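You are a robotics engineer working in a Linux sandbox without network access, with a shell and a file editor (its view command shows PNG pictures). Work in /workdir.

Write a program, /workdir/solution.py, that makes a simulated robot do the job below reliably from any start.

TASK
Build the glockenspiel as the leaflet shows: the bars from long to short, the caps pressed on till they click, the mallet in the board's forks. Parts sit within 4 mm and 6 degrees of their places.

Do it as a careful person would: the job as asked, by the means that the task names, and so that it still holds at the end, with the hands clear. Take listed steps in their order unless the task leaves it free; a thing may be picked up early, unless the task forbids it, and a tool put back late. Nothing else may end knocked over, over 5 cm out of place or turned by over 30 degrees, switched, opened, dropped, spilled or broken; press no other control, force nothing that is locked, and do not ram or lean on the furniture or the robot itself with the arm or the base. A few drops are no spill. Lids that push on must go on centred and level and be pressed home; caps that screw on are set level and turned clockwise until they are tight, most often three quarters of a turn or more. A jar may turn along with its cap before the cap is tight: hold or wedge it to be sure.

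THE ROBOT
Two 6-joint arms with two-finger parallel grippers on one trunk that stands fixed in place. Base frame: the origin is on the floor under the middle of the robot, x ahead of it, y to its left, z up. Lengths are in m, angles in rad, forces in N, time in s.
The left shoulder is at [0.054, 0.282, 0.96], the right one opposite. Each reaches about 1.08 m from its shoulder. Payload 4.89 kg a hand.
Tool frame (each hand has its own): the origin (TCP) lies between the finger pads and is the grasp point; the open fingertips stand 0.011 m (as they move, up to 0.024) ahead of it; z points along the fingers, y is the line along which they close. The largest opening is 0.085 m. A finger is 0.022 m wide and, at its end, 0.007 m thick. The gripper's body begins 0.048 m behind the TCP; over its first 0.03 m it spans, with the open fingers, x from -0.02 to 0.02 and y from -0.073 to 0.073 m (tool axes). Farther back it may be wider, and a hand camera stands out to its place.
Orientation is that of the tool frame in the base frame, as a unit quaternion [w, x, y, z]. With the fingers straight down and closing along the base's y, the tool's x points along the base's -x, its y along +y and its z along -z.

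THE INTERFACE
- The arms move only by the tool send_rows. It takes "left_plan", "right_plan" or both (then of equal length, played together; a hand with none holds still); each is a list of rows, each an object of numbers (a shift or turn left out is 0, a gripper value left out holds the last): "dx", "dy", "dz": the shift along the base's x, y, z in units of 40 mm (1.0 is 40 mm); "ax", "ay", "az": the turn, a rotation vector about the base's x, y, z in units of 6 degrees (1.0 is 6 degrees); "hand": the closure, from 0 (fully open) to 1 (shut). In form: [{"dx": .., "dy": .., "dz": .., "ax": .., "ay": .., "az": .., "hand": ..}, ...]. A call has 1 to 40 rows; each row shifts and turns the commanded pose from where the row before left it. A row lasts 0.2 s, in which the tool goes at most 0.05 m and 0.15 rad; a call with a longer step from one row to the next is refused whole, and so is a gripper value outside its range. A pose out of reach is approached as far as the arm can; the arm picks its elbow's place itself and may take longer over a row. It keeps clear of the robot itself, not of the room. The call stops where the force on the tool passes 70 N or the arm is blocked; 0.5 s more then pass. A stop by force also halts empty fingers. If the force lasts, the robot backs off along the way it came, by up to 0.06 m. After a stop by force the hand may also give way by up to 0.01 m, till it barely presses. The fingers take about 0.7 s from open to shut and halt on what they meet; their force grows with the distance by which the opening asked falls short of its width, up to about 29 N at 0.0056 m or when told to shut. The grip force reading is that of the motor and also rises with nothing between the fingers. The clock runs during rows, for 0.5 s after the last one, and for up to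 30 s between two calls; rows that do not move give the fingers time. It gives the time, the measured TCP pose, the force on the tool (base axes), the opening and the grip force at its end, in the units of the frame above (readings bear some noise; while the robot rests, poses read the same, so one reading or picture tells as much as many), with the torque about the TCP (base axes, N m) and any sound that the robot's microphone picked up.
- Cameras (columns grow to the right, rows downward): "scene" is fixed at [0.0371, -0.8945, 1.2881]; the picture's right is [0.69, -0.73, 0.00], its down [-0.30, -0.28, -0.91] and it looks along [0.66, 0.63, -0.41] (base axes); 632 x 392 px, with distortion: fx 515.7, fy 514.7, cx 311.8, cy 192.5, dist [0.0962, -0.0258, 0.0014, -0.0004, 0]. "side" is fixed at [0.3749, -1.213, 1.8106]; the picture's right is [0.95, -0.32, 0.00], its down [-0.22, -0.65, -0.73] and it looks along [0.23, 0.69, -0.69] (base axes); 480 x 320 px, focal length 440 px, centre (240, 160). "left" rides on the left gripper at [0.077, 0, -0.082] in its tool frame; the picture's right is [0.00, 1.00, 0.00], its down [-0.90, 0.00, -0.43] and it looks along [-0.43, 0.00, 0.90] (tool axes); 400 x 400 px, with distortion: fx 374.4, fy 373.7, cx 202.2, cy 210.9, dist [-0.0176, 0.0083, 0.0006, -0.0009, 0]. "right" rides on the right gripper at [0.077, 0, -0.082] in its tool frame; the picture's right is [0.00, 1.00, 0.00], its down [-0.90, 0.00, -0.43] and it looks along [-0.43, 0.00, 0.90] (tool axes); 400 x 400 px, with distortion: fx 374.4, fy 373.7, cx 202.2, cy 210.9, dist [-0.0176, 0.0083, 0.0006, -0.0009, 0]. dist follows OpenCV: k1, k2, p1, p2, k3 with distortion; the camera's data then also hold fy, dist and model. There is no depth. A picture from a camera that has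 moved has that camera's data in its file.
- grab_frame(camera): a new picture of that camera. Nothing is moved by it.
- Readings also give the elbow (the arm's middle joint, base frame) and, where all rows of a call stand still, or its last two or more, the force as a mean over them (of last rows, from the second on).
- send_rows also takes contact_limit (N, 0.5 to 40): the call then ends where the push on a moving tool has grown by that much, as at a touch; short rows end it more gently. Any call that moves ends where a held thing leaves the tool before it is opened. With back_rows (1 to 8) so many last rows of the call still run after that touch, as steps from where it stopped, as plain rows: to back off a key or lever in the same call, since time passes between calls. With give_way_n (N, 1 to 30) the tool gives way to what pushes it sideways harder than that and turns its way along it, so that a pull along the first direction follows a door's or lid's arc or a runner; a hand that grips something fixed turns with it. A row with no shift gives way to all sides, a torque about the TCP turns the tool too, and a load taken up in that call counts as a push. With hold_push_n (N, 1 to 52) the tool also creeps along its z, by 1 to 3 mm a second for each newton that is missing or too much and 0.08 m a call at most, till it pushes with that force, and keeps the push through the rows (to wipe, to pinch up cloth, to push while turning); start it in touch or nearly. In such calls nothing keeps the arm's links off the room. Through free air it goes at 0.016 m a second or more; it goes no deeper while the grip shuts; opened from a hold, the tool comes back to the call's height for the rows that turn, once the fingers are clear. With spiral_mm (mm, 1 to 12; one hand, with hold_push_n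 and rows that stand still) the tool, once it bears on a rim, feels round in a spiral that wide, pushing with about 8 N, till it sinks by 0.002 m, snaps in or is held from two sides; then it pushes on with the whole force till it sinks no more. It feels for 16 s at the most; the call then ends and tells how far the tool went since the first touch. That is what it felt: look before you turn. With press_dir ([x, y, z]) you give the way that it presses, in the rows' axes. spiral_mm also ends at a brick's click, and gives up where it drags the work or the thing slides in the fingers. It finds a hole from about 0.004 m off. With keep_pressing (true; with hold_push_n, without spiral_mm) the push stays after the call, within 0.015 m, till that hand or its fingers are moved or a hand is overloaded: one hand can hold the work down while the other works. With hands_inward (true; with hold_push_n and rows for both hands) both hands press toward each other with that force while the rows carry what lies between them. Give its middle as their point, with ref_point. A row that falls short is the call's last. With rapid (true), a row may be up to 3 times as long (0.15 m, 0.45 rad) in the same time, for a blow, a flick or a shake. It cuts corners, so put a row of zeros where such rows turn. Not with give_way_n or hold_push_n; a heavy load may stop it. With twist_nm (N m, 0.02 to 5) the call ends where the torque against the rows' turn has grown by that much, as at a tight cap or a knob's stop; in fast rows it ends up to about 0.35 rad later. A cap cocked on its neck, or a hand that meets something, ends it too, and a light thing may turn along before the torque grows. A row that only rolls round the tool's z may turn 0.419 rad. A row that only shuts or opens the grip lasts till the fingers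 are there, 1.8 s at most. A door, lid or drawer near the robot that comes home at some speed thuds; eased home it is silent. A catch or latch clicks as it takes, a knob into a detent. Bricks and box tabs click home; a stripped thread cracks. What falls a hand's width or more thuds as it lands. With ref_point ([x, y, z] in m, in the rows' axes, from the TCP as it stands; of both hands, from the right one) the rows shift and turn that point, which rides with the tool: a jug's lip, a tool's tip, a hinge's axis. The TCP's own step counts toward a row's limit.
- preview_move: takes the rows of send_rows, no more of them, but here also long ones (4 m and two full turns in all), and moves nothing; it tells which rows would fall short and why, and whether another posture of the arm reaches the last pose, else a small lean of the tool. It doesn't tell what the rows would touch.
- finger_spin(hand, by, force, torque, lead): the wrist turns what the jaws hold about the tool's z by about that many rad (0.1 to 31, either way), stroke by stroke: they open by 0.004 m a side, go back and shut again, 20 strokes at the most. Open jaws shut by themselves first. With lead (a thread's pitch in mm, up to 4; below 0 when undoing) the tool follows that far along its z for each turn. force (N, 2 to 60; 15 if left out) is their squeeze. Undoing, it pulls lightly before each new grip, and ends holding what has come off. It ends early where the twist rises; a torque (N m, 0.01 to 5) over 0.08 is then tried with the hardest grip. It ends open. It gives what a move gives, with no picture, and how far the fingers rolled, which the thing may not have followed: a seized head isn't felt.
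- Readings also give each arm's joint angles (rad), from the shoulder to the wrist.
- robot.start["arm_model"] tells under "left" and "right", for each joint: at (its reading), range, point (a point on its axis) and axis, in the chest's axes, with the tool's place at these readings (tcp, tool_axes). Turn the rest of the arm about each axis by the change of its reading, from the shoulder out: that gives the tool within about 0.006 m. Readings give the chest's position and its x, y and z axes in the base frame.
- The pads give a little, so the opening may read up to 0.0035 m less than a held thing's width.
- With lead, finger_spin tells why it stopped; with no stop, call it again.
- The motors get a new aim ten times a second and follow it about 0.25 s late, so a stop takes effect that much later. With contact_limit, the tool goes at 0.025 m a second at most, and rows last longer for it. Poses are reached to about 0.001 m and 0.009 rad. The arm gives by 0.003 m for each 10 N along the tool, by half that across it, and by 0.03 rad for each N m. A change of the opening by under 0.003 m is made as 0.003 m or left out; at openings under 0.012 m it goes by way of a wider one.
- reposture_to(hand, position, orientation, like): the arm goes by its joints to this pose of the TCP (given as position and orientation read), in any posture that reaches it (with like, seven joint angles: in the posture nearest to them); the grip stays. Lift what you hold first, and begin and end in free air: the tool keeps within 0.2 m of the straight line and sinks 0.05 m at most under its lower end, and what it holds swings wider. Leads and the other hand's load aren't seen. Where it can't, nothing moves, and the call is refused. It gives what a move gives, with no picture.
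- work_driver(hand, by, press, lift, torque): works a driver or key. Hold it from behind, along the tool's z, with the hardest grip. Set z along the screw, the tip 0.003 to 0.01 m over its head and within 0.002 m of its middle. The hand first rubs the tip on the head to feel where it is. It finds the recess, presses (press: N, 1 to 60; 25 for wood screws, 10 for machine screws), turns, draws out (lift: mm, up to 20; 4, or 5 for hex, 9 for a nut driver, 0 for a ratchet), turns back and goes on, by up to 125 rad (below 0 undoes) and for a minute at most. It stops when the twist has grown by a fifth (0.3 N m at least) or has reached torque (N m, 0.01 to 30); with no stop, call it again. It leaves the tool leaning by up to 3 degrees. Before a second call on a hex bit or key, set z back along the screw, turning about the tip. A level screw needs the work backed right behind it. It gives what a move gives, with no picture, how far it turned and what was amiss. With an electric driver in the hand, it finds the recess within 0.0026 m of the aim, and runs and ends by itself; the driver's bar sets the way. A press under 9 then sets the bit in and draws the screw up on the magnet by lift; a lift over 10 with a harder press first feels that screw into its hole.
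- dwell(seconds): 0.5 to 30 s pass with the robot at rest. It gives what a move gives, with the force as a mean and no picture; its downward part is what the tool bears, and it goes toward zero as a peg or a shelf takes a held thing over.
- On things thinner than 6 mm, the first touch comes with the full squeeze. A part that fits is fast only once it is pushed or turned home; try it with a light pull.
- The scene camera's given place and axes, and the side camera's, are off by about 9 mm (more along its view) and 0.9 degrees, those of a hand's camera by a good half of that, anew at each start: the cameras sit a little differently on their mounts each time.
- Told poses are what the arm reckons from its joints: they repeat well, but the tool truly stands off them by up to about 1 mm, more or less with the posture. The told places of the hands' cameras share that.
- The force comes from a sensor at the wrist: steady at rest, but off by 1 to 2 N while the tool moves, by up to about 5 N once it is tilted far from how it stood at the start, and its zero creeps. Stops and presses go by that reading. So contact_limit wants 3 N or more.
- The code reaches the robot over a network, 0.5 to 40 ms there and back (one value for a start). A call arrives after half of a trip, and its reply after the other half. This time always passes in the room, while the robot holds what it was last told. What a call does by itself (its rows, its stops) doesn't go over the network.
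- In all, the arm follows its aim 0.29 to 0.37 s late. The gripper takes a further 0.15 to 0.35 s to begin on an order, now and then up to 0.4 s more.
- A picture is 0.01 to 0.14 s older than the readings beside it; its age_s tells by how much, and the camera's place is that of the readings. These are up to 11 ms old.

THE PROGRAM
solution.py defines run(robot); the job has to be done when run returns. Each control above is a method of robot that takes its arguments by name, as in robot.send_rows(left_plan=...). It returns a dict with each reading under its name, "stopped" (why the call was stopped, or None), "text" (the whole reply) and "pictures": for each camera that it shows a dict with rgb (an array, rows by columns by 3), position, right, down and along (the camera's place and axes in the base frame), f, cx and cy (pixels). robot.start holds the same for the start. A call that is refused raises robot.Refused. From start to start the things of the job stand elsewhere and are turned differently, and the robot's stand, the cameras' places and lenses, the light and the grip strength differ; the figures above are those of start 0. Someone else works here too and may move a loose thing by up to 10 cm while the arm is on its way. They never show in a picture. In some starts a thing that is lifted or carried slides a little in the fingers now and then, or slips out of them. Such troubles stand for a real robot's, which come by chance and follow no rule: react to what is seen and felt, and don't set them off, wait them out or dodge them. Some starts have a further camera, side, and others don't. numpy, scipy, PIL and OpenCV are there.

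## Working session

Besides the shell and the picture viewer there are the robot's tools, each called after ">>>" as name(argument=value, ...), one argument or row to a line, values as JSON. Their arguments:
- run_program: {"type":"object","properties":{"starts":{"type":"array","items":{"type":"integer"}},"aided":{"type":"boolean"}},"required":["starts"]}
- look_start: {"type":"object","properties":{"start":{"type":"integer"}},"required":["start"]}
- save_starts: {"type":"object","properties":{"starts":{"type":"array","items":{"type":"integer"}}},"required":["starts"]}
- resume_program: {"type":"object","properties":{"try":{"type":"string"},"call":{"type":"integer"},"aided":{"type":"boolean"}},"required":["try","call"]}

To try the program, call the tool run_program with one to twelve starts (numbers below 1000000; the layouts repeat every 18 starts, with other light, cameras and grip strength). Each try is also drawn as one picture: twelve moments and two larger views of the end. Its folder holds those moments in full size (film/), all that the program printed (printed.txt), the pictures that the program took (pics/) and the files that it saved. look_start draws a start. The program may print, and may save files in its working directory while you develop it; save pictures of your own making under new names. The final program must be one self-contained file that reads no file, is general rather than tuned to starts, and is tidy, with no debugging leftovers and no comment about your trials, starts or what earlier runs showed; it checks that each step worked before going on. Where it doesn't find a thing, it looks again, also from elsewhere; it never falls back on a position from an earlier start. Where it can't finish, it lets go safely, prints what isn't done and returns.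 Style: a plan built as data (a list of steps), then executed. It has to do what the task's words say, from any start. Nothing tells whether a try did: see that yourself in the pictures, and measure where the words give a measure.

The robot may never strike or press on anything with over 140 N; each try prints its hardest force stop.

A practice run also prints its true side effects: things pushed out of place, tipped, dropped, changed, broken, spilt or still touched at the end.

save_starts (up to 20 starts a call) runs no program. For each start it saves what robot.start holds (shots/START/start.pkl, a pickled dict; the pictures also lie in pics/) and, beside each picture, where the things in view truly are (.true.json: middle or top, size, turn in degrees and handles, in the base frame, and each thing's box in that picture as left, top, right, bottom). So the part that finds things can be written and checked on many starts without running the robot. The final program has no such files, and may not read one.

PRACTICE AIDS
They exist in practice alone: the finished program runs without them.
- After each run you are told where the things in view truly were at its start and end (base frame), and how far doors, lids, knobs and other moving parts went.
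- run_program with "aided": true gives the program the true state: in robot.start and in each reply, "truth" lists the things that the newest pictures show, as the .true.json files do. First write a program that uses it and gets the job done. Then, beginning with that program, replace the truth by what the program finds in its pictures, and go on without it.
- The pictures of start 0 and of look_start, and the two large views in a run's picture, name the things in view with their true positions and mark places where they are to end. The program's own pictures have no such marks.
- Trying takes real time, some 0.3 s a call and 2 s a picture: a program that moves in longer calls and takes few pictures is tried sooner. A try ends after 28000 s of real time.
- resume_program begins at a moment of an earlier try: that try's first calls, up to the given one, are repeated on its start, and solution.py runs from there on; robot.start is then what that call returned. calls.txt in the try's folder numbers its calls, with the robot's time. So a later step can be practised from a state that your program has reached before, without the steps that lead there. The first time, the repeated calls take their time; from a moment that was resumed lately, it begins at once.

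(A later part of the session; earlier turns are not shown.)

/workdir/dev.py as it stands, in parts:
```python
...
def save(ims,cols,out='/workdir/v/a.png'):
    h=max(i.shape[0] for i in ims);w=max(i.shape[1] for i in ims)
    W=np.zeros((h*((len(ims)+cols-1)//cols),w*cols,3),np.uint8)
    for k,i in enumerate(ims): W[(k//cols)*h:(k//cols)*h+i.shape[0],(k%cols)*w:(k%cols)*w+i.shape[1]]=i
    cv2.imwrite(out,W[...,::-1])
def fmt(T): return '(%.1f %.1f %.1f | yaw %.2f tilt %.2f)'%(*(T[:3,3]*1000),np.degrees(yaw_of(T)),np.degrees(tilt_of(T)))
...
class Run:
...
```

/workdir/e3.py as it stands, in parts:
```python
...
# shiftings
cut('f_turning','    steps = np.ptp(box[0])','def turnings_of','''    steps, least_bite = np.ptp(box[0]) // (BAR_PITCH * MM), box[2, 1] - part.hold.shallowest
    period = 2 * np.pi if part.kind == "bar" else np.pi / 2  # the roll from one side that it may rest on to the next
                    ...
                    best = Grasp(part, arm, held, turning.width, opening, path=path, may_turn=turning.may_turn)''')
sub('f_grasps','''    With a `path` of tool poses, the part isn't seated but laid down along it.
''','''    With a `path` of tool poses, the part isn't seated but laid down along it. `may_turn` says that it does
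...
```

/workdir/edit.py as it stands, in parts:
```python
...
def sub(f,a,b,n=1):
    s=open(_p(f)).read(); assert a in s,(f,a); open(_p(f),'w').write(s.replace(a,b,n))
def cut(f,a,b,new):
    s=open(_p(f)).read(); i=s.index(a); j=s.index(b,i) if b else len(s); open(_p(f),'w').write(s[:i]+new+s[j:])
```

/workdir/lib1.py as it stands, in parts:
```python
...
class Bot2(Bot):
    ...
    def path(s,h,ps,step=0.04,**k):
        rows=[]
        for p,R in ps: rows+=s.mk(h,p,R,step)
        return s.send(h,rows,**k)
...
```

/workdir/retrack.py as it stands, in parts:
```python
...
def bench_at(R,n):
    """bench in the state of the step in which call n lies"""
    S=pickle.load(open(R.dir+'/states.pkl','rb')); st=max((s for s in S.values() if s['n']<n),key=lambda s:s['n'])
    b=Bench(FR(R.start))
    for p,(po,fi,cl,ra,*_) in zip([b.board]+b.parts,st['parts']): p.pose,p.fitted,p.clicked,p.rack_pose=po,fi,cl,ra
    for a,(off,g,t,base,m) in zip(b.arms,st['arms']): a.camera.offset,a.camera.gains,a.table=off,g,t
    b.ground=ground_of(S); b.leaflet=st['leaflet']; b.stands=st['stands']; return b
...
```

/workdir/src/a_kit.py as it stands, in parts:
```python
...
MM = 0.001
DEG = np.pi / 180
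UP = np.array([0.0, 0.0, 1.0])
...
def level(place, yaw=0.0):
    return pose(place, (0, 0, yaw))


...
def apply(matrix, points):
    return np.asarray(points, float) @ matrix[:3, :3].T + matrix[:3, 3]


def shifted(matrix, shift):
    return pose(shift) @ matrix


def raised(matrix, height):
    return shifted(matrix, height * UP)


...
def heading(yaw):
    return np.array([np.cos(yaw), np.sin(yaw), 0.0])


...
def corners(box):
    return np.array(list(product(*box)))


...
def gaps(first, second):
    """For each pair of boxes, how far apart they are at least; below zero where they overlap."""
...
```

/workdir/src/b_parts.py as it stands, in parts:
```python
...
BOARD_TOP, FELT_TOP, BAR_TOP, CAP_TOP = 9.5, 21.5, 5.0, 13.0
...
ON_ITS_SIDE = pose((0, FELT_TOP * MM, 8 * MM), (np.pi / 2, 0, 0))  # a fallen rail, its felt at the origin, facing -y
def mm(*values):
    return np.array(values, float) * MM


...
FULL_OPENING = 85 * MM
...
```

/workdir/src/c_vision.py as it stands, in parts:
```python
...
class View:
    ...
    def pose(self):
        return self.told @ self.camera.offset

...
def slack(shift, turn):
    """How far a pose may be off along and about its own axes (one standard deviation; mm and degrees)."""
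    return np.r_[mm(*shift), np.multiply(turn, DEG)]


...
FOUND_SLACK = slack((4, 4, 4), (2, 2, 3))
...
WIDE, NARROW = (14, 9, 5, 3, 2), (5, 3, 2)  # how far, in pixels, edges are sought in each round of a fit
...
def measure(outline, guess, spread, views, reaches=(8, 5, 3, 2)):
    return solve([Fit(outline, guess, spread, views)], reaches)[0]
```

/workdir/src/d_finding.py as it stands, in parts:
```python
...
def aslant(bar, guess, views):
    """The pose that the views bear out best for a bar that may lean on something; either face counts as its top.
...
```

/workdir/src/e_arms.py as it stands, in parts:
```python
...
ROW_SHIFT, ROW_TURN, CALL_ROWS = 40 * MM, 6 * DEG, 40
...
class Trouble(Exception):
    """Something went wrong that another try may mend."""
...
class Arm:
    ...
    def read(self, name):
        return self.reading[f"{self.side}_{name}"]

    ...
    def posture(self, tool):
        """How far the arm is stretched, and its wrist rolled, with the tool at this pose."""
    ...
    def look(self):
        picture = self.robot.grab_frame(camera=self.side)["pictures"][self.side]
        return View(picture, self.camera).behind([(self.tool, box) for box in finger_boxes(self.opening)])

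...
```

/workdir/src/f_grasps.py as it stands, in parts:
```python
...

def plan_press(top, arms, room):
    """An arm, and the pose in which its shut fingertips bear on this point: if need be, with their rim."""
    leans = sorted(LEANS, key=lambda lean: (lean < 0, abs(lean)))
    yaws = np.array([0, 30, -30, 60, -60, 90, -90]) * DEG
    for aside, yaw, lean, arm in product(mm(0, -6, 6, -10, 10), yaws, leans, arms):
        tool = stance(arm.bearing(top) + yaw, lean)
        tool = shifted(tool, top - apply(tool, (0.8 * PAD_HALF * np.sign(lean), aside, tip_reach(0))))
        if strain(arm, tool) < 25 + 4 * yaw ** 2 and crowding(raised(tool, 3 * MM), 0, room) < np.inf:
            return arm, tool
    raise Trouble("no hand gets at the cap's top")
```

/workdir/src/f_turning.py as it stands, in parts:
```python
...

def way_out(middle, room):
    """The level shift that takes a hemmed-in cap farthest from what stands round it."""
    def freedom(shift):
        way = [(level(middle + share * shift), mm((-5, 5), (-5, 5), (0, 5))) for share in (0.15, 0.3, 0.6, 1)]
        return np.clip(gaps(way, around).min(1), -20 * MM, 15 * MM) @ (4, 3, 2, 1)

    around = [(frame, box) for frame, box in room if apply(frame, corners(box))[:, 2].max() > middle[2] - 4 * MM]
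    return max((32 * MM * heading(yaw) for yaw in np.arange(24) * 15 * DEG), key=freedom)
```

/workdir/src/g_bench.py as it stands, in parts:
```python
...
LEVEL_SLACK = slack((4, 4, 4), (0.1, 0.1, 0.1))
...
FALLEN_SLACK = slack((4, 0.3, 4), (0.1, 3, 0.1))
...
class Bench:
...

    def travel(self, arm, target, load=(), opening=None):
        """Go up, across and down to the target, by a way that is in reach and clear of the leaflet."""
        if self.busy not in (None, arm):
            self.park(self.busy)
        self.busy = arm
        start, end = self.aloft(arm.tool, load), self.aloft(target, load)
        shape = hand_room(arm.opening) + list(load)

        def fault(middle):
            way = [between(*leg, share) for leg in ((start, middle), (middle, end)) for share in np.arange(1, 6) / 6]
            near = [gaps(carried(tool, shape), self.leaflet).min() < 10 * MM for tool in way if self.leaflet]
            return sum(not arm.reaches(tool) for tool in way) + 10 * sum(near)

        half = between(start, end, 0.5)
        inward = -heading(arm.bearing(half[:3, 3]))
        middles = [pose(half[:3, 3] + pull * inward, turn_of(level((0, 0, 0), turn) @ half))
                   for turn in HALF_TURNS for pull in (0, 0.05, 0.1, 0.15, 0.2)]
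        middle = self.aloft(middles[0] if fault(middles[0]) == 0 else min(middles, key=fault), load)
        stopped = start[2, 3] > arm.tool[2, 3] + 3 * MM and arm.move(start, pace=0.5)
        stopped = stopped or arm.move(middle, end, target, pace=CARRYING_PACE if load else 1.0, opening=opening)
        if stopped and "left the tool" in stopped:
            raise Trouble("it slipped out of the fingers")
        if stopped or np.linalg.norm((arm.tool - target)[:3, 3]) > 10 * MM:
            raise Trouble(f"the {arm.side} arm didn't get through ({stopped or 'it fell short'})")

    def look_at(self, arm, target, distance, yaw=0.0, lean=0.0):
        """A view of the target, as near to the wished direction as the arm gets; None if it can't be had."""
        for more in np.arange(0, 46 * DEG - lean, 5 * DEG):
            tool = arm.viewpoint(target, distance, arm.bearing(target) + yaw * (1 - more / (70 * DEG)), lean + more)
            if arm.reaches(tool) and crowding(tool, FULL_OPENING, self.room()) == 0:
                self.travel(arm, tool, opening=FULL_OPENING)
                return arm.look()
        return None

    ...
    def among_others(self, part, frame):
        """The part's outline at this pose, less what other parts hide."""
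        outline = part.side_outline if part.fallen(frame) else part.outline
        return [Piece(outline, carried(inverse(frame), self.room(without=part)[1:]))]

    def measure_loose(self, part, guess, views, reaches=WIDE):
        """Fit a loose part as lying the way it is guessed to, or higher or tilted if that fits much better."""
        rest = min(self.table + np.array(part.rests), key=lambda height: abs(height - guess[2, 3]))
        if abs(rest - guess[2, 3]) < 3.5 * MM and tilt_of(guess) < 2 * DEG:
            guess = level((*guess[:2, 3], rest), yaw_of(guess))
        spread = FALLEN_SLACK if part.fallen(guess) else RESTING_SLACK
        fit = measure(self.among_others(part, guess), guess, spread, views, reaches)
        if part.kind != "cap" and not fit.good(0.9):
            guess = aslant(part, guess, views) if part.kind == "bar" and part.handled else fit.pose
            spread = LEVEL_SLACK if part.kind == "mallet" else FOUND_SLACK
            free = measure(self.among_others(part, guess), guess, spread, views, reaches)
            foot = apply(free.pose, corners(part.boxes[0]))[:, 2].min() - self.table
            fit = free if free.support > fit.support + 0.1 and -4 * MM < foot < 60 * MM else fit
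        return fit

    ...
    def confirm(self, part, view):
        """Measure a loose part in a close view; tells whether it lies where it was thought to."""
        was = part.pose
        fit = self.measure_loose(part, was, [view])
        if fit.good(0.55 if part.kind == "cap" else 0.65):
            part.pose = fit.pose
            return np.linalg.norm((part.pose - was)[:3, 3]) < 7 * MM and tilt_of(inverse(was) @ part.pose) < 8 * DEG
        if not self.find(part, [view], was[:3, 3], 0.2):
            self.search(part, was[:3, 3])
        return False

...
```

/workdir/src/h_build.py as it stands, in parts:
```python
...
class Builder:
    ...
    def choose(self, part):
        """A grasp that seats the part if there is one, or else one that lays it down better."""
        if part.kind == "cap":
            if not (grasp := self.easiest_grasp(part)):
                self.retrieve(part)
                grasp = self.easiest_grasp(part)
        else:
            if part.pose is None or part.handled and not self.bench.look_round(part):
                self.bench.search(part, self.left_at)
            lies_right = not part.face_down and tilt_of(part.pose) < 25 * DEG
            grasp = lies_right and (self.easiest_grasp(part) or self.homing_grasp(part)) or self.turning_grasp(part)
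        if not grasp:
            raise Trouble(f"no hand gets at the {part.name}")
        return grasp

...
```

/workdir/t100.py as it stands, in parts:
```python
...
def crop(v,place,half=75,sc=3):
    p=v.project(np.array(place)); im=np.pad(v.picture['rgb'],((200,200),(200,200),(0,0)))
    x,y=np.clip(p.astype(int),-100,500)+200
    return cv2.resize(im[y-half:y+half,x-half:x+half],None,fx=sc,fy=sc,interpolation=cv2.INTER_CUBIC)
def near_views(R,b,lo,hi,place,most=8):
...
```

```bash
cd /workdir && cat > t111.py <<'E'
from t100 import *
ims=[]
for name,lo,hi,place in (('046_start214',150,160,(.78,-.27,.735)),('046_start214',232,242,(.78,-.27,.735)),('046_start207',490,499,(.911,.122,.722)),('046_start216',1560,1572,(.674,-.056,.729))):
    R=Run(name); b=bench_at(R,lo)
    vs=near_views(R,b,lo,hi,np.array(place),4); print(name,[v.n for v in vs])
    ims+=[crop(v,place,130,1.4) for v in vs]+[np.zeros((9,9,3),np.uint8)]*(4-len(vs))
    pn={'4':'red felted','7':'teal','6':'mallet'}[name[-1]]
    print([t for _,k,r in R.rec[:hi] for t in r.get('truth') or [] if pn in t['name']][-1])
save(ims,4)
E
python3 t111.py
```

```text
046_start214 [158, 156, 160, 150]
{'name': 'red felted rail', 'centre': [0.78, -0.273, 0.737], 'size': [0.294, 0.016, 0.038], 'yaw': 2.0, 'tilt': 59, 'foot_top_z': [0.72, 0.753]}
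046_start214 [240, 232, 242, 234]
{'name': 'red felted rail', 'centre': [0.78, -0.273, 0.737], 'size': [0.294, 0.016, 0.038], 'yaw': 2.0, 'tilt': 59, 'foot_top_z': [0.72, 0.753]}
046_start207 [499, 497, 495, 493]
{'name': 'teal bar', 'centre': [0.911, 0.122, 0.722], 'size': [0.025, 0.133, 0.005], 'yaw': -86.0, 'tilt': 0, 'foot_top_z': [0.72, 0.725]}
046_start216 [1570, 1563, 1567, 1565]
{'name': 'mallet', 'centre': [0.674, -0.056, 0.729], 'size': [0.204, 0.022, 0.022], 'yaw': -117.0, 'tilt': 25, 'foot_top_z': [0.713, 0.746]}
```

View /workdir/v/a.png

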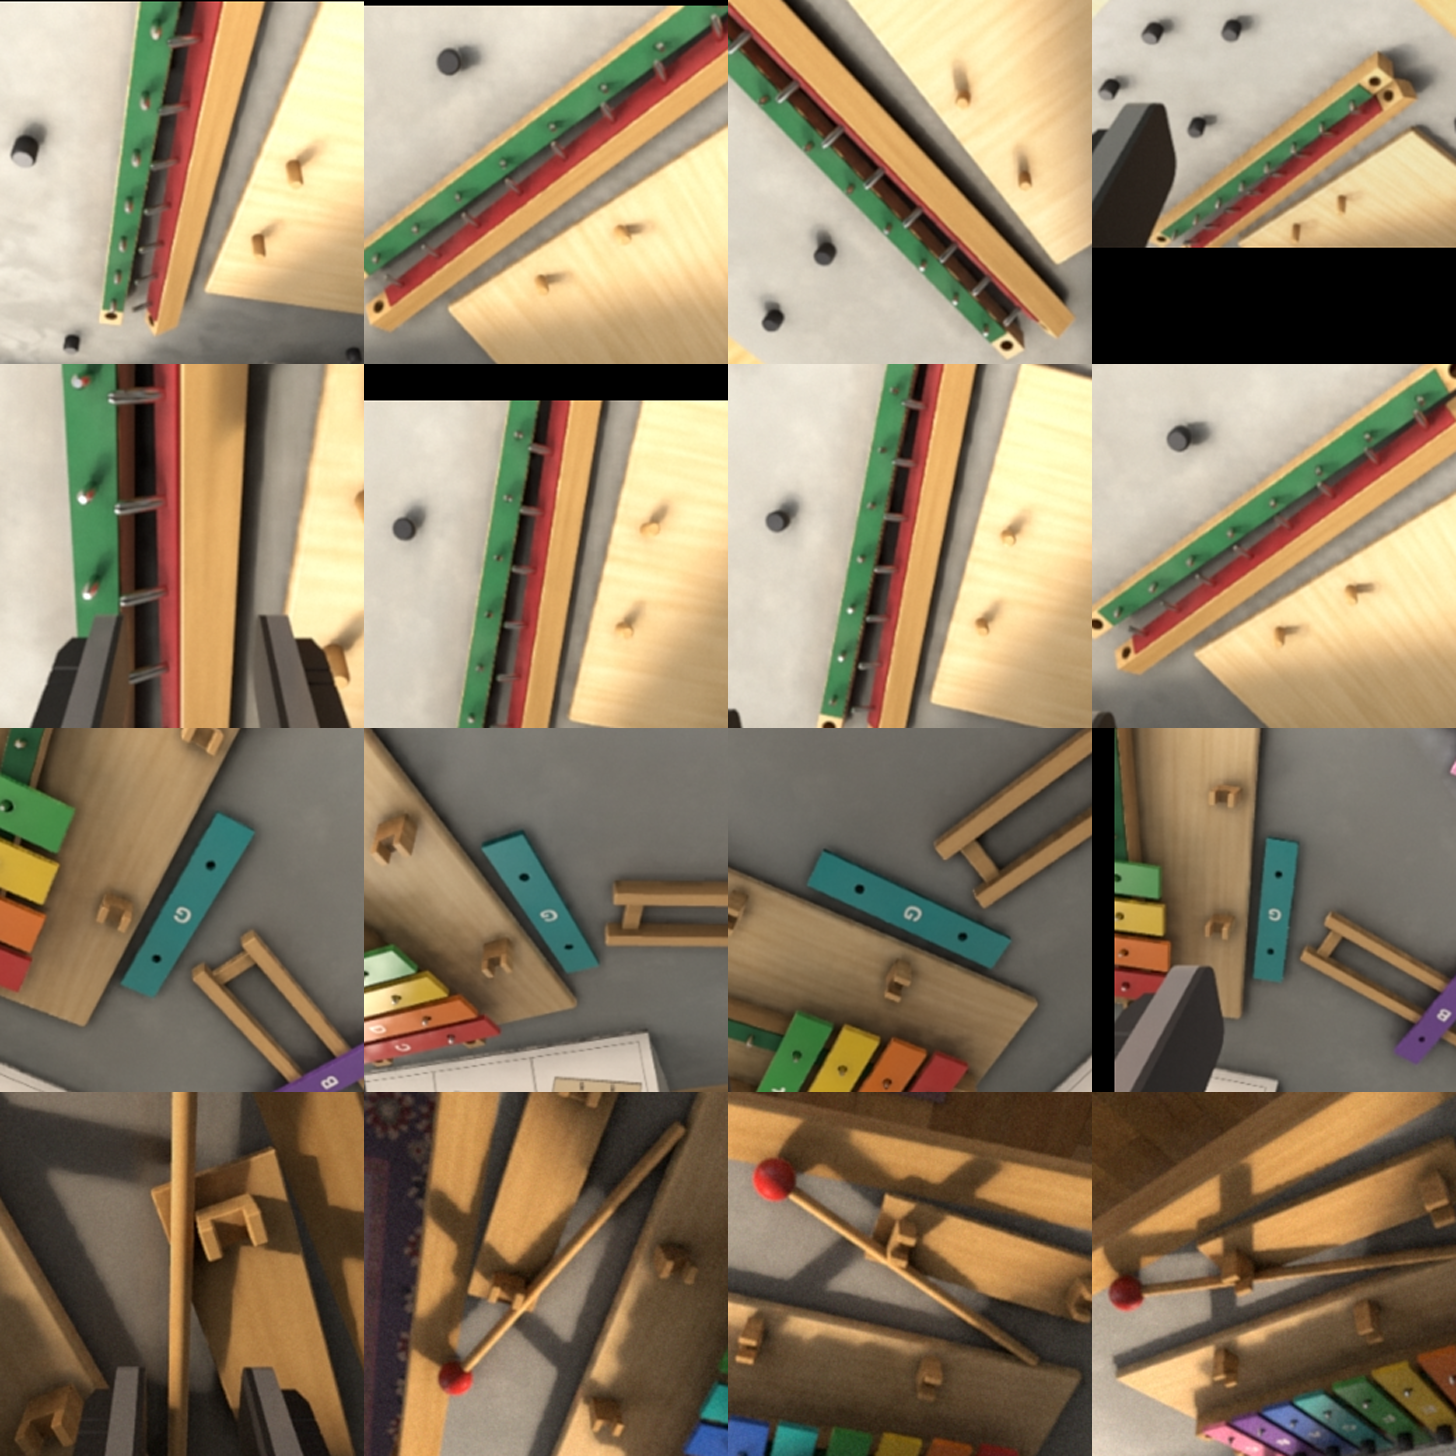

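```bash
cd /workdir && cat src/b_parts.py; sed -n '/^class Fit/,/^def solve/p' src/c_vision.py; grep -n "^def \|^class " src/a_kit.py src/c_vision.py | cut -d: -f3- | cut -c1-110
```

```text
# ---------------------------------------------------------------- the kit
# The board's frame has x from the long bars to the short ones and y from the forks to the back.
# Every other part has x along its length. Origins lie in the undersides; the mallet's is on its axis.

BAR_COLOURS = ("red", "orange", "yellow", "green", "teal", "blue", "purple", "pink")
BOARD_TOP, FELT_TOP, BAR_TOP, CAP_TOP = 9.5, 21.5, 5.0, 13.0
BARS_TOP = BOARD_TOP + FELT_TOP + BAR_TOP
BAR_PITCH, BAR_MIDDLE = 32.0, 17.8
RAIL_SPREAD, RAIL_SLANT = 37.5, 3.32 * DEG
PEG_X, FORK_X, FORK_Y = 136.0, 55.0, -95.0
PIN_TOPS = {"red": 38.0, "green": 32.0}
BAR_XS = (np.arange(8) - 3.5) * BAR_PITCH
PIN_XS = BAR_XS / np.cos(RAIL_SLANT)
HALF_TURNS = (0.0, np.pi)
BALL, STICK_RADIUS = np.array([91 * MM, 0, 0]), 3.5 * MM
CAP_MIDDLE = CAP_TOP / 2 * MM * UP
CAPS_APART = 11 * MM  # two sightings nearer than this are of one cap
ON_ITS_SIDE = pose((0, FELT_TOP * MM, 8 * MM), (np.pi / 2, 0, 0))  # a fallen rail, its felt at the origin, facing -y


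def mm(*values):
    return np.array(values, float) * MM


@dataclass
class Patch:
    """A coloured face by which a part is told from above, and the part's poses relative to it."""
    colour: str
    length: float
    width: float
    height: float
    lies: tuple = (pose(),)
    least: float = 0.25


@dataclass
class Hold:
    """How a part is taken: its width between the pads, the heights that they cover, and the choices left.

    Both pads have to get down to `shallowest` at least.
    """
    width: float
    low: float
    high: float
    shallowest: float
    offsets: tuple = (0.0,)
    turns: tuple = HALF_TURNS


@dataclass(eq=False)
class Part:
    """A part of the kit.

    `seat` is its place on the board, `rests` are heights over the table at which it may lie, and
    `rack` is the boxes of what it lies on at the first of them. `side_outline` shows when it has fallen over.
    """
    kind: str
    name: str
    outline: list
    boxes: list
    patches: list
    hold: Hold = None
    seat: np.ndarray = None
    rests: tuple = (0.0,)
    rack: tuple = ()
    side_outline: list = None
    pose: np.ndarray = None
    rack_pose: np.ndarray = None
    handled: bool = False
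    face_down: bool = False
    flips: int = 0
    fitted: bool = False

    def fallen(self, frame):
        return self.side_outline is not None and tilt_of(frame) > 45 * DEG

    def room(self, frame=None):
        return [(self.pose if frame is None else frame, box) for box in self.boxes]


def spread_at(x):
    """How far the rails are from the line of the bars' middles at this place along the board (mm)."""
    return RAIL_SPREAD - x * np.tan(RAIL_SLANT)


def make_board():
    pegs = [(x, BAR_MIDDLE + side * spread_at(x)) for x in (-PEG_X, PEG_X) for side in (-1, 1)]
    boxes = [mm((-155, 155), (-112.5, 112.5), (0, BOARD_TOP))]
    boxes += [mm((x - 5, x + 5), (FORK_Y - 9, FORK_Y + 9), (0, 31)) for x in (-FORK_X, FORK_X)]
    boxes += [mm((x - 4, x + 4), (y - 4, y + 4), (0, 25.5)) for x, y in pegs]
    return Part("board", "board", [Slab(*mm(310, 225, 0, BOARD_TOP), "warm", bevel=2.3 * MM)], boxes,
                [Patch("wood", *mm(310, 225, BOARD_TOP))])


def make_rail(colour, side):
    """The rail with this felt, at the back (side 1) or the front (side -1)."""
    top = PIN_TOPS[colour]
    outline = [Slab(*mm(254.4, 15.05, 19.8, FELT_TOP), colour)]
    outline += [Hole(mm(x, 0, 20), 4.75 * MM) for x in (-136.2, 136.2)]
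    outline += [Pin(mm(x, 0, top), FELT_TOP * MM, colour) for x in PIN_XS]
    boxes = [mm((-147, 147), (-8, 8), (0, FELT_TOP))] + [mm((x - 2, x + 2), (-2, 2), (0, top)) for x in PIN_XS]
    pins = [Rod(mm(x, 0, FELT_TOP + 1), mm(x, 0, top - 3), 2 * MM, "any") for x in PIN_XS]
    fallen = [turned(pose(), turn) @ ON_ITS_SIDE for turn in HALF_TURNS]
    patches = [Patch(colour, *mm(254, 16, FELT_TOP)), Patch("thin " + colour, *mm(254, 9, 15), fallen, 0.04)]
    return Part("rail", f"{colour} rail", outline, boxes, patches, Hold(*mm(16, 7, 20, 15), mm(0, -30, -60)),
                level(mm(0, BAR_MIDDLE + side * RAIL_SPREAD, BOARD_TOP), -side * RAIL_SLANT), mm(0, BOARD_TOP),
                side_outline=[Flank("thin " + colour), Piece(pins, [(pose(), boxes[0])])])


def make_bar(index):
    colour, length, x = BAR_COLOURS[index], 159.4 - 6.72 * index, BAR_XS[index]
    outline = [Slab(*mm(length, 25, 0, BAR_TOP), colour, blur=0.016)]
    outline += [Hole(mm(end * spread_at(x), 0, BAR_TOP), 3 * MM) for end in (-1, 1)]
    box = mm((-length / 2, length / 2), (-12.5, 12.5), (0, BAR_TOP))
    return Part("bar", f"{colour} bar", outline, [box], [Patch(colour, *mm(length, 25, BAR_TOP))],
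                Hold(*mm(25, -1.5, BAR_TOP, 3.5), mm(0, -0.37 * length)),
                level(mm(x, BAR_MIDDLE, BOARD_TOP + FELT_TOP), np.pi / 2), mm(12, 0, BOARD_TOP + FELT_TOP, 42),
                [mm((x - 5, x + 5), (-28, 28), (-12, 0)) for x in (-20, 20)], [Block(box, colour)])


def make_cap(index):
    x = BAR_XS[index]
    return Part("cap", f"{BAR_COLOURS[index]} bar's cap", [Drum(*mm(6.5, CAP_TOP, 1.7))],
                [mm((-6.5, 6.5), (-6.5, 6.5), (0, CAP_TOP))], [Patch("black", *mm(13, 13, CAP_TOP / 2))],
                Hold(*mm(13, 3, CAP_TOP, 9), turns=np.arange(24) * 15 * DEG),
                level(mm(x, BAR_MIDDLE + spread_at(x), BARS_TOP)), mm(0, BOARD_TOP, BARS_TOP))


def tipped(cap_pose, angle):
    """A cap's pose, turned about the y axis through its middle."""
    return cap_pose @ pose(CAP_MIDDLE, (0, angle, 0)) @ pose(-CAP_MIDDLE)


def make_mallet():
    outline = [Ball(BALL, 11 * MM, "red")]
    boxes = [mm((-102, 80), (-3.5, 3.5), (-3.5, 3.5)), mm((80, 102), (-11, 11), (-11, 11))]
    rack = [mm((-70, 70), (-18, 18), (-22, -16))] + [mm((x - 8, x + 8), (-9, 9), (-22, 8)) for x in (-FORK_X, FORK_X)]
    return Part("mallet", "mallet", outline, boxes, [Patch("red", *mm(22, 22, 0), [pose(-BALL)])],
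                Hold(*mm(7, -6, 6, -1), mm(32, 20), (0.0,)), level(mm(0, FORK_Y, 25.7)),
                mm(21.5, 11, BARS_TOP + 11), rack)


# ---------------------------------------------------------------- the hand

FULL_OPENING = 85 * MM
PAD_HALF, PAD_LENGTH = 11 * MM, 38 * MM
BODY_BOXES = [mm((-20, 20), (-73, 73), (-78, -48)), mm((-55, 60), (-45, 45), (-170, -68)),
              mm((60, 108), (-18, 18), (-115, -68)), mm((-60, 120), (-70, 70), (-300, -185))]


def tip_reach(opening):
    """How far the fingertips stand ahead of the TCP."""
    return np.interp(opening / MM, (17, 25, 34, 42, 59, 85), (24.0, 23.7, 23.0, 22.0, 19.0, 11.0)) * MM


def finger_boxes(opening):
    """Boxes (x, y and z ranges in the tool frame) round the pads, their carriers and the links."""
    gap, tip = opening / 2 / MM, tip_reach(opening) / MM
    one_side = [((-11, 11), (gap, gap + 7.5), (tip - 38, tip)),
                ((-8, 8), (gap + 7, gap + 15), (tip - 38, tip - 9)),
                ((-14, 14), (gap, gap + 20), (tip - 55, tip - 36)),
                ((-14, 14), (gap + 15, gap + 45), (tip - 70, tip - 42))]
    return [mm(x, (sign * y[0], sign * y[1]), z) for x, y, z in one_side for sign in (-1, 1)]


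@dataclass
class Pads:
    """The edges of the two finger pads, in the tool frame, that the hand's camera sees against the ground."""
    opening: float

    def edges(self, eye):
        tip = tip_reach(self.opening) / MM
        for side in (-1, 1):
            y = side * self.opening / 2 / MM
            yield line(mm(-11, y, tip - 20), mm(-11, y, tip - 4), (-1, 0, 0), "dark")
            yield line(mm(-7, y, tip), mm(7, y, tip), UP, "dark")
            yield line(mm(10.2, y + side, tip - 1.6), mm(10.2, y + side * 6.5, tip - 1.6), UP, "dark")


def hand_room(opening):
    return [(np.eye(4), box) for box in finger_boxes(opening) + BODY_BOXES]


def stance(yaw, lean=0.0, cant=0.0):
    """The tool's turn with the fingers down, leaning ahead along `yaw` and canted sideways; the camera is behind."""
    return level((0, 0, 0), yaw) @ pose(turn=(cant, 0, 0)) @ pose(turn=(0, np.pi - lean, 0))
class Fit:
    """An outline whose pose is to be measured in some views. With a parent, the guess is in the parent's frame."""
    outline: list
    guess: np.ndarray
    slack: np.ndarray
    views: list
    parent: "Fit" = None
    pose: np.ndarray = None
    count: int = 0
    found: float = 0.0
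    visible: float = 0.0

    @property
    def expected(self):
        return self.parent.pose @ self.guess if self.parent else self.guess

    @property
    def off(self):
        return difference(self.expected, self.pose)

    @property
    def support(self):
        """The share of the visible outline along which an edge was found."""
        return self.found / max(1e-9, self.visible)

    def good(self, support=0.72, count=15):
        return self.support >= support and self.count >= count


def in_frame(frame):
    """The matrix that tells a small shift and turn in the axes of this frame."""
    back = inverse(frame)
    return np.block([[back[:3, :3], np.cross(back[:3, 3], back[:3, :3].T).T], [np.zeros((3, 3)), back[:3, :3]]])


FIXED_SLACK = np.full(6, 1e-6)
FOUND_SLACK = slack((4, 4, 4), (2, 2, 3))
CAMERA_SLACK = slack((5, 5, 5), (0.6, 0.6, 0.6))
WIDE, NARROW = (14, 9, 5, 3, 2), (5, 3, 2)  # how far, in pixels, edges are sought in each round of a fit


def solve(fits, reaches=(8, 5, 3, 2), camera=None):
def pose(place=(0, 0, 0), turn=(0, 0, 0)):
def level(place, yaw=0.0):
def inverse(matrix):
def apply(matrix, points):
def shifted(matrix, shift):
def raised(matrix, height):
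def turned(matrix, yaw):
def turn_of(matrix):
def yaw_of(matrix):
def tilt_of(matrix):
def heading(yaw):
def unit(vectors):
def apart(a, b):
def corners(box):
def carried(frame, room):
def solids(room):
def gaps(first, second):
def hidden(points, eye, room):
def line(a, b, outward, cue):
def arc(centre, radius, cue, middle=0.0, span=2 * np.pi, axes=((1, 0, 0), (0, 1, 0))):
class Slab:
class Block:
class Hole:
class Rod:
class Pin:
class Flank:
class Drum:
class Ball:
class Piece:
def ramp(values, low, high):
def grey_balance(pictures):
class Camera:
class View:
def told_pose(picture):
def sample(image, pixels):
def find_edges(view, pixels, normals, cue, reach):
class Sighting:
def sight(view, outline, frame, reach):
def slack(shift, turn):
def difference(guess, actual):
class Fit:
def in_frame(frame):
def solve(fits, reaches=(8, 5, 3, 2), camera=None):
def measure(outline, guess, spread, views, reaches=(8, 5, 3, 2)):
```

```bash
cd /workdir && cat retrack.py | head -40; cat > t112.py <<'E'
from t100 import *
import time
for name,n in (('046_start214',439),('046_start215',249)):
    R=Run(name); b=bench_at(R,n); arm=b.arms[name[-1]=='4']
    arm.reading=R.rec[n-3][2]; T=arm.tool
    for r in R.rec[n-1][1][arm.side+'_plan']:
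        p=T[:3,3]+np.array([r['dx'],r['dy'],r['dz']])*ROW_SHIFT; T=pose(turn=np.array([r['ax'],r['ay'],r['az']])*ROW_TURN)@T; T[:3,3]=p
        print(fmt(T),np.round(arm.posture(T),3))
    print(R.rec[n-1][2][arm.side+'_joint angles'], arm.base)
R=Run('046_start214'); 
for lo,hi in ((155,160),(233,238),(239,240)):
    b=bench_at(R,hi); part=b.rails[0]; part.handled=True; place=np.array([.78,-.273,.737])
    vs=near_views(R,b,lo,hi,place,3); b.busy=b.arms[1]
    g=level((.781,-.266,.72),2*DEG)@ON_ITS_SIDE
    for sl in (FOUND_SLACK,slack((4,10,10),(20,2,3)),slack((4,15,15),(30,5,3))):
        f=measure(b.among_others(part,g),g,FALLEN_SLACK,vs,WIDE)
        f2=measure(b.among_others(part,g),f.pose,sl,vs,WIDE); print([v.n for v in vs],'%.2f'%f.support,fmt(f2.pose),'%.2f'%f2.support,f2.count)
E
python3 t112.py
```

```text
from dev import *
class FR:
    def __init__(s,st): s.start=st
def ground_of(S):
    st=S.get('fit the red rail') or list(S.values())[-1]; P=[make_board(),make_rail('red',1),make_rail('green',-1)]+[make_bar(i) for i in range(8)]+[make_cap(i) for i in range(8)]+[make_mallet()]
    pts=[apply(v[0],corners(p.boxes[0])) for p,v in zip(P,st['parts']) if v[0] is not None]
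    return ConvexHull(np.vstack(pts)[:,:2]).equations if pts else None
def bench_at(R,n):
    """bench in the state of the step in which call n lies"""
    S=pickle.load(open(R.dir+'/states.pkl','rb')); st=max((s for s in S.values() if s['n']<n),key=lambda s:s['n'])
    b=Bench(FR(R.start))
    for p,(po,fi,cl,ra,*_) in zip([b.board]+b.parts,st['parts']): p.pose,p.fitted,p.clicked,p.rack_pose=po,fi,cl,ra
    for a,(off,g,t,base,m) in zip(b.arms,st['arms']): a.camera.offset,a.camera.gains,a.table=off,g,t
    b.ground=ground_of(S); b.leaflet=st['leaflet']; b.stands=st['stands']; return b
def prepared(R,d):
    b=bench_at(R,d['n']); f=R.mk(d,False); side=[k for k in R.rec[d['n']-1][2]['pictures']]
    b.busy=b.arms[0 if side==['left'] else 1]
    b.board.pose=d['guess']
    for p,(o,po) in zip(b.parts,d['kids']): p.pose,p.fitted=po,True
    return b,f.views
(379.8 -428.7 952.8 | yaw -139.77 tilt 172.03) [ 0.277 -1.264]
(354.2 -424.9 947.2 | yaw -144.63 tilt 169.11) [ 0.245 -1.261]
(328.7 -421.0 941.7 | yaw -149.50 tilt 166.19) [ 0.218 -1.289]
(303.1 -417.2 936.2 | yaw -154.42 tilt 163.29) [ 0.2   -1.386]
(302.6 -413.0 930.7 | yaw -159.42 tilt 160.41) [ 0.188 -1.369]
(302.1 -408.9 925.1 | yaw -164.52 tilt 157.56) [ 0.181 -1.375]
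(301.5 -404.7 919.6 | yaw -169.76 tilt 154.76) [ 0.183 -1.451]
(301.0 -400.6 914.1 | yaw -175.17 tilt 152.00) [ 0.195 -1.579]
(301.0 -400.6 914.1 | yaw -175.17 tilt 152.00) [ 0.195 -1.579]
[-0.806, -0.878, 0.0, 2.618, 1.841, 1.339, -1.306] [ 0.0602 -0.42    0.9602]
(289.8 611.2 957.9 | yaw 177.36 tilt 171.95) [0.268 1.319]
(282.1 600.1 952.4 | yaw -177.80 tilt 169.03) [0.246 1.294]
(274.3 588.9 946.9 | yaw -172.93 tilt 166.12) [0.224 1.28 ]
(266.5 577.8 941.4 | yaw -168.02 tilt 163.23) [0.205 1.289]
(258.7 566.6 935.8 | yaw -163.03 tilt 160.36) [0.193 1.341]
(251.0 555.4 930.3 | yaw -157.93 tilt 157.53) [0.196 1.523]
(243.2 544.3 924.8 | yaw -152.69 tilt 154.74) [0.215 1.767]
(235.4 533.1 919.3 | yaw -147.28 tilt 152.00) [0.2   1.574]
(235.4 533.1 919.3 | yaw -147.28 tilt 152.00) [0.2   1.574]
[-1.627, -1.108, 0.0, 2.665, 1.667, 1.258, -1.321] [0.0601 0.4201 0.96  ]
[158, 156, 160] 0.50 (779.8 -251.0 731.2 | yaw 2.65 tilt 82.66) 0.72 849
[158, 156, 160] 0.50 (776.8 -244.3 708.6 | yaw 2.65 tilt 107.98) 0.33 439
[158, 156, 160] 0.50 (772.9 -194.3 762.0 | yaw -0.64 tilt 39.13) 0.05 20
[234, 236, 238] 0.46 (781.8 -250.5 731.4 | yaw 2.66 tilt 82.60) 0.72 923
[234, 236, 238] 0.46 (780.9 -251.0 731.0 | yaw 2.63 tilt 80.10) 0.72 918
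[234, 236, 238] 0.46 (779.4 -224.9 756.5 | yaw 6.17 tilt 59.18) 0.16 143
[240] 0.38 (782.5 -253.6 717.3 | yaw 3.02 tilt 79.53) 0.67 186
[240] 0.38 (778.2 -272.0 738.9 | yaw 4.01 tilt 84.52) 0.24 92
[240] 0.38 (780.9 -255.6 717.8 | yaw 2.68 tilt 68.27) 0.82 243
```

```bash
cd /workdir && sed -n '/^class Flank/,/^@dataclass/p;/^class Rod/,/^class Pin/p' src/a_kit.py; cat > t112.py <<'E'
from t100 import *
R=Run('046_start214'); 
for lo,hi in ((155,160),(233,238),(239,240)):
    b=bench_at(R,hi); part=b.rails[0]; part.handled=True; place=np.array([.78,-.273,.737])
    vs=near_views(R,b,lo,hi,place,3); b.busy=b.arms[1]
    g=level((.781,-.269,.72),2*DEG)@ON_ITS_SIDE
    f=measure(b.among_others(part,g),g,FALLEN_SLACK,vs,WIDE); print([v.n for v in vs],fmt(f.pose),'%.2f'%f.support)
    felt=FELT_TOP*MM*UP
    for roll in (0,15,30,45,60):
        g=f.pose@pose(felt,(-roll*DEG,0,0))@pose(-felt); g=raised(g,b.table-apply(g,corners(part.boxes[0]))[:,2].min())
        for sl in (FOUND_SLACK,slack((4,4,4),(5,2,3))):
            f2=measure(b.among_others(part,g),g,sl,vs,WIDE); print('   ',roll,fmt(f2.pose),'%.2f'%f2.support,f2.count)
E
python3 t112.py
```

```text
class Rod:
    """The two flanks of a round rod."""
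    a: tuple
    b: tuple
    radius: float
    cue: str

    def edges(self, eye):
        a, b = np.array(self.a), np.array(self.b)
        side = unit(np.cross(b - a, eye - a))
        for outward in (side, -side):
            yield line(a + self.radius * outward, b + self.radius * outward, outward, self.cue)


@dataclass
class Pin:
class Flank:
    """The side of a rail that has fallen over, its y axis up: the wood's edges, and the felt as a thin line."""
    felt_cue: str

    def edges(self, eye):
        if eye[2] < FELT_TOP * MM:  # from the other side, the felt runs on down into its own shadow
            yield line(mm(-126, 7.5, FELT_TOP), mm(126, 7.5, FELT_TOP), UP, self.felt_cue)
        yield line(mm(-126, 8, 20), mm(126, 8, 20), -UP, self.felt_cue)
        yield line(mm(-146, 8, 0), mm(146, 8, 0), -UP, "any")
        for end in (-1, 1):
            yield line(mm(end * 147, 8, 1), mm(end * 147, 8, 19), (end, 0, 0), "any")


@dataclass
[158, 156, 160] (781.1 -249.8 730.1 | yaw 2.71 tilt 89.96) 0.50
    0 (781.2 -250.9 731.2 | yaw 2.65 tilt 83.05) 0.74 836
    0 (780.6 -251.2 730.8 | yaw 2.64 tilt 81.21) 0.75 847
    15 (779.9 -256.4 724.7 | yaw 2.64 tilt 60.46) 0.92 962
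    15 (779.6 -256.5 724.7 | yaw 2.64 tilt 59.80) 0.92 963
    30 (779.9 -256.5 724.7 | yaw 2.64 tilt 59.79) 0.91 968
    30 (779.9 -256.5 724.7 | yaw 2.64 tilt 59.81) 0.92 969
    45 (778.6 -256.8 725.0 | yaw 2.65 tilt 58.57) 0.96 862
    45 (778.6 -256.6 725.2 | yaw 2.65 tilt 59.36) 0.96 864
    60 (778.5 -257.0 724.7 | yaw 2.66 tilt 57.43) 0.96 859
    60 (778.6 -256.6 725.2 | yaw 2.65 tilt 59.18) 0.96 864
[234, 236, 238] (781.6 -249.4 729.7 | yaw 2.68 tilt 89.98) 0.46
    0 (781.7 -250.5 731.4 | yaw 2.66 tilt 82.72) 0.73 900
    0 (779.4 -256.0 725.0 | yaw 2.62 tilt 59.98) 0.98 992
    15 (779.7 -255.9 725.1 | yaw 2.62 tilt 60.56) 0.91 1050
    15 (779.2 -256.1 725.1 | yaw 2.62 tilt 59.49) 0.95 1087
    30 (779.5 -256.1 725.0 | yaw 2.62 tilt 59.39) 0.93 1082
    30 (779.4 -256.1 725.0 | yaw 2.62 tilt 59.34) 0.93 1084
    45 (778.7 -256.3 725.2 | yaw 2.62 tilt 58.40) 0.95 930
    45 (778.7 -256.0 725.6 | yaw 2.62 tilt 59.50) 0.95 936
    60 (778.6 -256.6 724.7 | yaw 2.62 tilt 56.61) 0.94 928
    60 (778.7 -256.1 725.5 | yaw 2.62 tilt 59.25) 0.95 932
[240] (780.7 -250.8 728.0 | yaw 2.64 tilt 90.00) 0.38
    0 (783.1 -253.3 715.4 | yaw 2.90 tilt 82.37) 0.75 216
    0 (781.6 -255.1 716.3 | yaw 2.71 tilt 71.18) 0.82 241
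    15 (781.1 -256.0 721.7 | yaw 2.64 tilt 64.55) 0.86 252
    15 (780.9 -256.2 721.9 | yaw 2.61 tilt 63.56) 0.86 252
    30 (781.1 -256.5 724.4 | yaw 2.67 tilt 61.14) 0.87 246
    30 (781.1 -256.5 724.4 | yaw 2.68 tilt 61.26) 0.88 246
    45 (781.5 -258.3 718.2 | yaw 2.57 tilt 57.05) 0.92 224
    45 (781.3 -257.4 722.4 | yaw 2.44 tilt 58.51) 0.92 220
    60 (781.5 -260.7 705.9 | yaw 2.47 tilt 53.58) 0.89 235
    60 (781.5 -258.1 718.5 | yaw 2.56 tilt 57.53) 0.91 223
```

```bash
cd /workdir && cat edit.py && cat > /tmp/e.py <<'E'
import sys; sys.path.insert(0,'/workdir')
from edit import *
# looks may fall short
sub('g_bench','def travel(self, arm, target, load=(), opening=None):','def travel(self, arm, target, load=(), opening=None, within=10 * MM):')
sub('g_bench','(arm.tool - target)[:3, 3]) > 10 * MM:','(arm.tool - target)[:3, 3]) > within:')
sub('g_bench','self.travel(arm, tool, opening=FULL_OPENING)\n                return arm.look()','self.travel(arm, tool, opening=FULL_OPENING, within=distance / 2)\n                return arm.look()')
# propped rail
sub('b_parts',"facing -y\n","facing -y\nPROPPED = pose(mm(0, -8, 0), (-30 * DEG, 0, 0)) @ pose(mm(0, 8, 0))  # from there to where its pins lean on something\n") if 0 else None
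sub('b_parts','''ON_ITS_SIDE = pose((0, FELT_TOP * MM, 8 * MM), (np.pi / 2, 0, 0))  # a fallen rail, its felt at the origin, facing -y
''','''ON_ITS_SIDE = pose((0, FELT_TOP * MM, 8 * MM), (np.pi / 2, 0, 0))  # a fallen rail, its felt at the origin, facing -y
PROPPED = pose((0, -8 * MM, 0), (-30 * DEG, 0, 0)) @ pose((0, 8 * MM, 0))  # the same, its pins resting on something
''')
sub('g_bench','''            guess = aslant(part, guess, views) if part.kind == "bar" and part.handled else fit.pose
            spread = LEVEL_SLACK if part.kind == "mallet" else FOUND_SLACK
            free = measure(self.among_others(part, guess), guess, spread, views, reaches)
''','''            guesses = [aslant(part, guess, views) if part.kind == "bar" and part.handled else fit.pose]
            if part.kind == "rail" and part.handled and part.fallen(guess):
                guesses.append(fit.pose @ PROPPED)
            spread = LEVEL_SLACK if part.kind == "mallet" else FOUND_SLACK
            free = max((measure(self.among_others(part, guess), guess, spread, views, reaches) for guess in guesses),
                       key=lambda fit: fit.support)
''')
# confirm
sub('g_bench','''        """Measure a loose part in a close view; tells whether it lies where it was thought to."""
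        was = part.pose
        fit = self.measure_loose(part, was, [view])
''','''        """Measure a loose part in a close view; tells whether it lies where it was thought to, for all that shows."""
        was = part.pose
        fit = self.measure_loose(part, was, [view])
        if part.handled and fit.visible < 10:
            return True
''')
# generic wipe
sub('f_grasps','''def plan_press(top, arms, room):
    """An arm, and the pose in which its shut fingertips bear on this point: if need be, with their rim."""
''','''def plan_press(part, arms, room):
    """An arm, and the pose in which its shut fingertips bear on the part's middle: if need be, with their rim."""
    top = part.middle + np.ptp(part.boxes[0], axis=1).min() / 2 * UP
''')
sub('f_grasps','''raise Trouble("no hand gets at the cap's top")''','''raise Trouble(f"no hand gets at the {part.name}")''')
sub('b_parts','''    def fallen(self, frame):''','''    @property
    def middle(self):
        return apply(self.pose, self.boxes[0].mean(1))

    def fallen(self, frame):''')
cut('f_turning','def way_out(middle, room):',None,'') if 0 else None
s=open('/workdir/src/f_turning.py').read(); s=s[:s.index('def way_out')]+'''def way_out(part, room):
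    """The level shift that takes a hemmed-in part farthest from what stands round it."""
    def freedom(shift):
        way = [(shifted(part.pose, share * shift), part.boxes[0]) for share in (0.15, 0.3, 0.6, 1)]
        return np.clip(gaps(way, around).min(1), -20 * MM, 15 * MM) @ (4, 3, 2, 1)

    foot = apply(part.pose, corners(part.boxes[0]))[:, 2].min()
    around = [(frame, box) for frame, box in room if apply(frame, corners(box))[:, 2].max() > foot + 2.5 * MM]
    return max((32 * MM * heading(yaw) for yaw in np.arange(24) * 15 * DEG), key=freedom)
'''
open('/workdir/src/f_turning.py','w').write(s)
E
python3 /tmp/e.py; grep -n "CAP_MIDDLE" src/*.py | cut -c1-170; sed -n '/^def gaps/,/^def hidden/p' src/a_kit.py
```

```text
def _p(f): return '/workdir/src/'+f+('' if f.endswith('.py') else '.py')
def sub(f,a,b,n=1):
    s=open(_p(f)).read(); assert a in s,(f,a); open(_p(f),'w').write(s.replace(a,b,n))
def cut(f,a,b,new):
    s=open(_p(f)).read(); i=s.index(a); j=s.index(b,i) if b else len(s); open(_p(f),'w').write(s[:i]+new+s[j:])
src/b_parts.py:18:CAP_MIDDLE = CAP_TOP / 2 * MM * UP
src/b_parts.py:138:    return cap_pose @ pose(CAP_MIDDLE, (0, angle, 0)) @ pose(-CAP_MIDDLE)
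src/d_finding.py:152:    ring = apply(cap_pose, CAP_MIDDLE) + arc(0, 3 * MM, "dark")[0]
src/f_turning.py:41:    middle, top = apply(cap.pose, CAP_MIDDLE), cap.pose[:3, 2]
src/f_turning.py:47:        drop = over(with_point_at(stance(0, second * DEG), point, CAP_MIDDLE), 1.5 * MM)
src/g_bench.py:270:        return [apply(other.pose, CAP_MIDDLE) for other in self.caps if other is not cap and other.pose is not None]
src/g_bench.py:351:        middle = apply(cap.pose, CAP_MIDDLE)
src/h_build.py:224:        top = apply(cap.pose, CAP_MIDDLE) + CAP_MIDDLE
src/h_build.py:281:        middle = apply(cap.pose, CAP_MIDDLE)
def gaps(first, second):
    """For each pair of boxes, how far apart they are at least; below zero where they overlap."""
    (middle_a, axes_a, half_a), (middle_b, axes_b, half_b) = solids(first), solids(second)
    axes_a, axes_b = np.broadcast_arrays(axes_a[:, None], axes_b[None])
    crossed = np.cross(axes_a[:, :, :, None], axes_b[:, :, None]).reshape(len(first), len(second), 9, 3)
    axes = unit(np.concatenate([axes_a, axes_b, crossed + 1e-9], axis=2))
    spans = (np.abs(axes @ axes_a.swapaxes(2, 3)) @ half_a[:, None, :, None]
             + np.abs(axes @ axes_b.swapaxes(2, 3)) @ half_b[None, :, :, None])
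    return np.max(np.abs(axes @ (middle_b[None] - middle_a[:, None])[..., None]) - spans, axis=(2, 3))


def hidden(points, eye, room):
```

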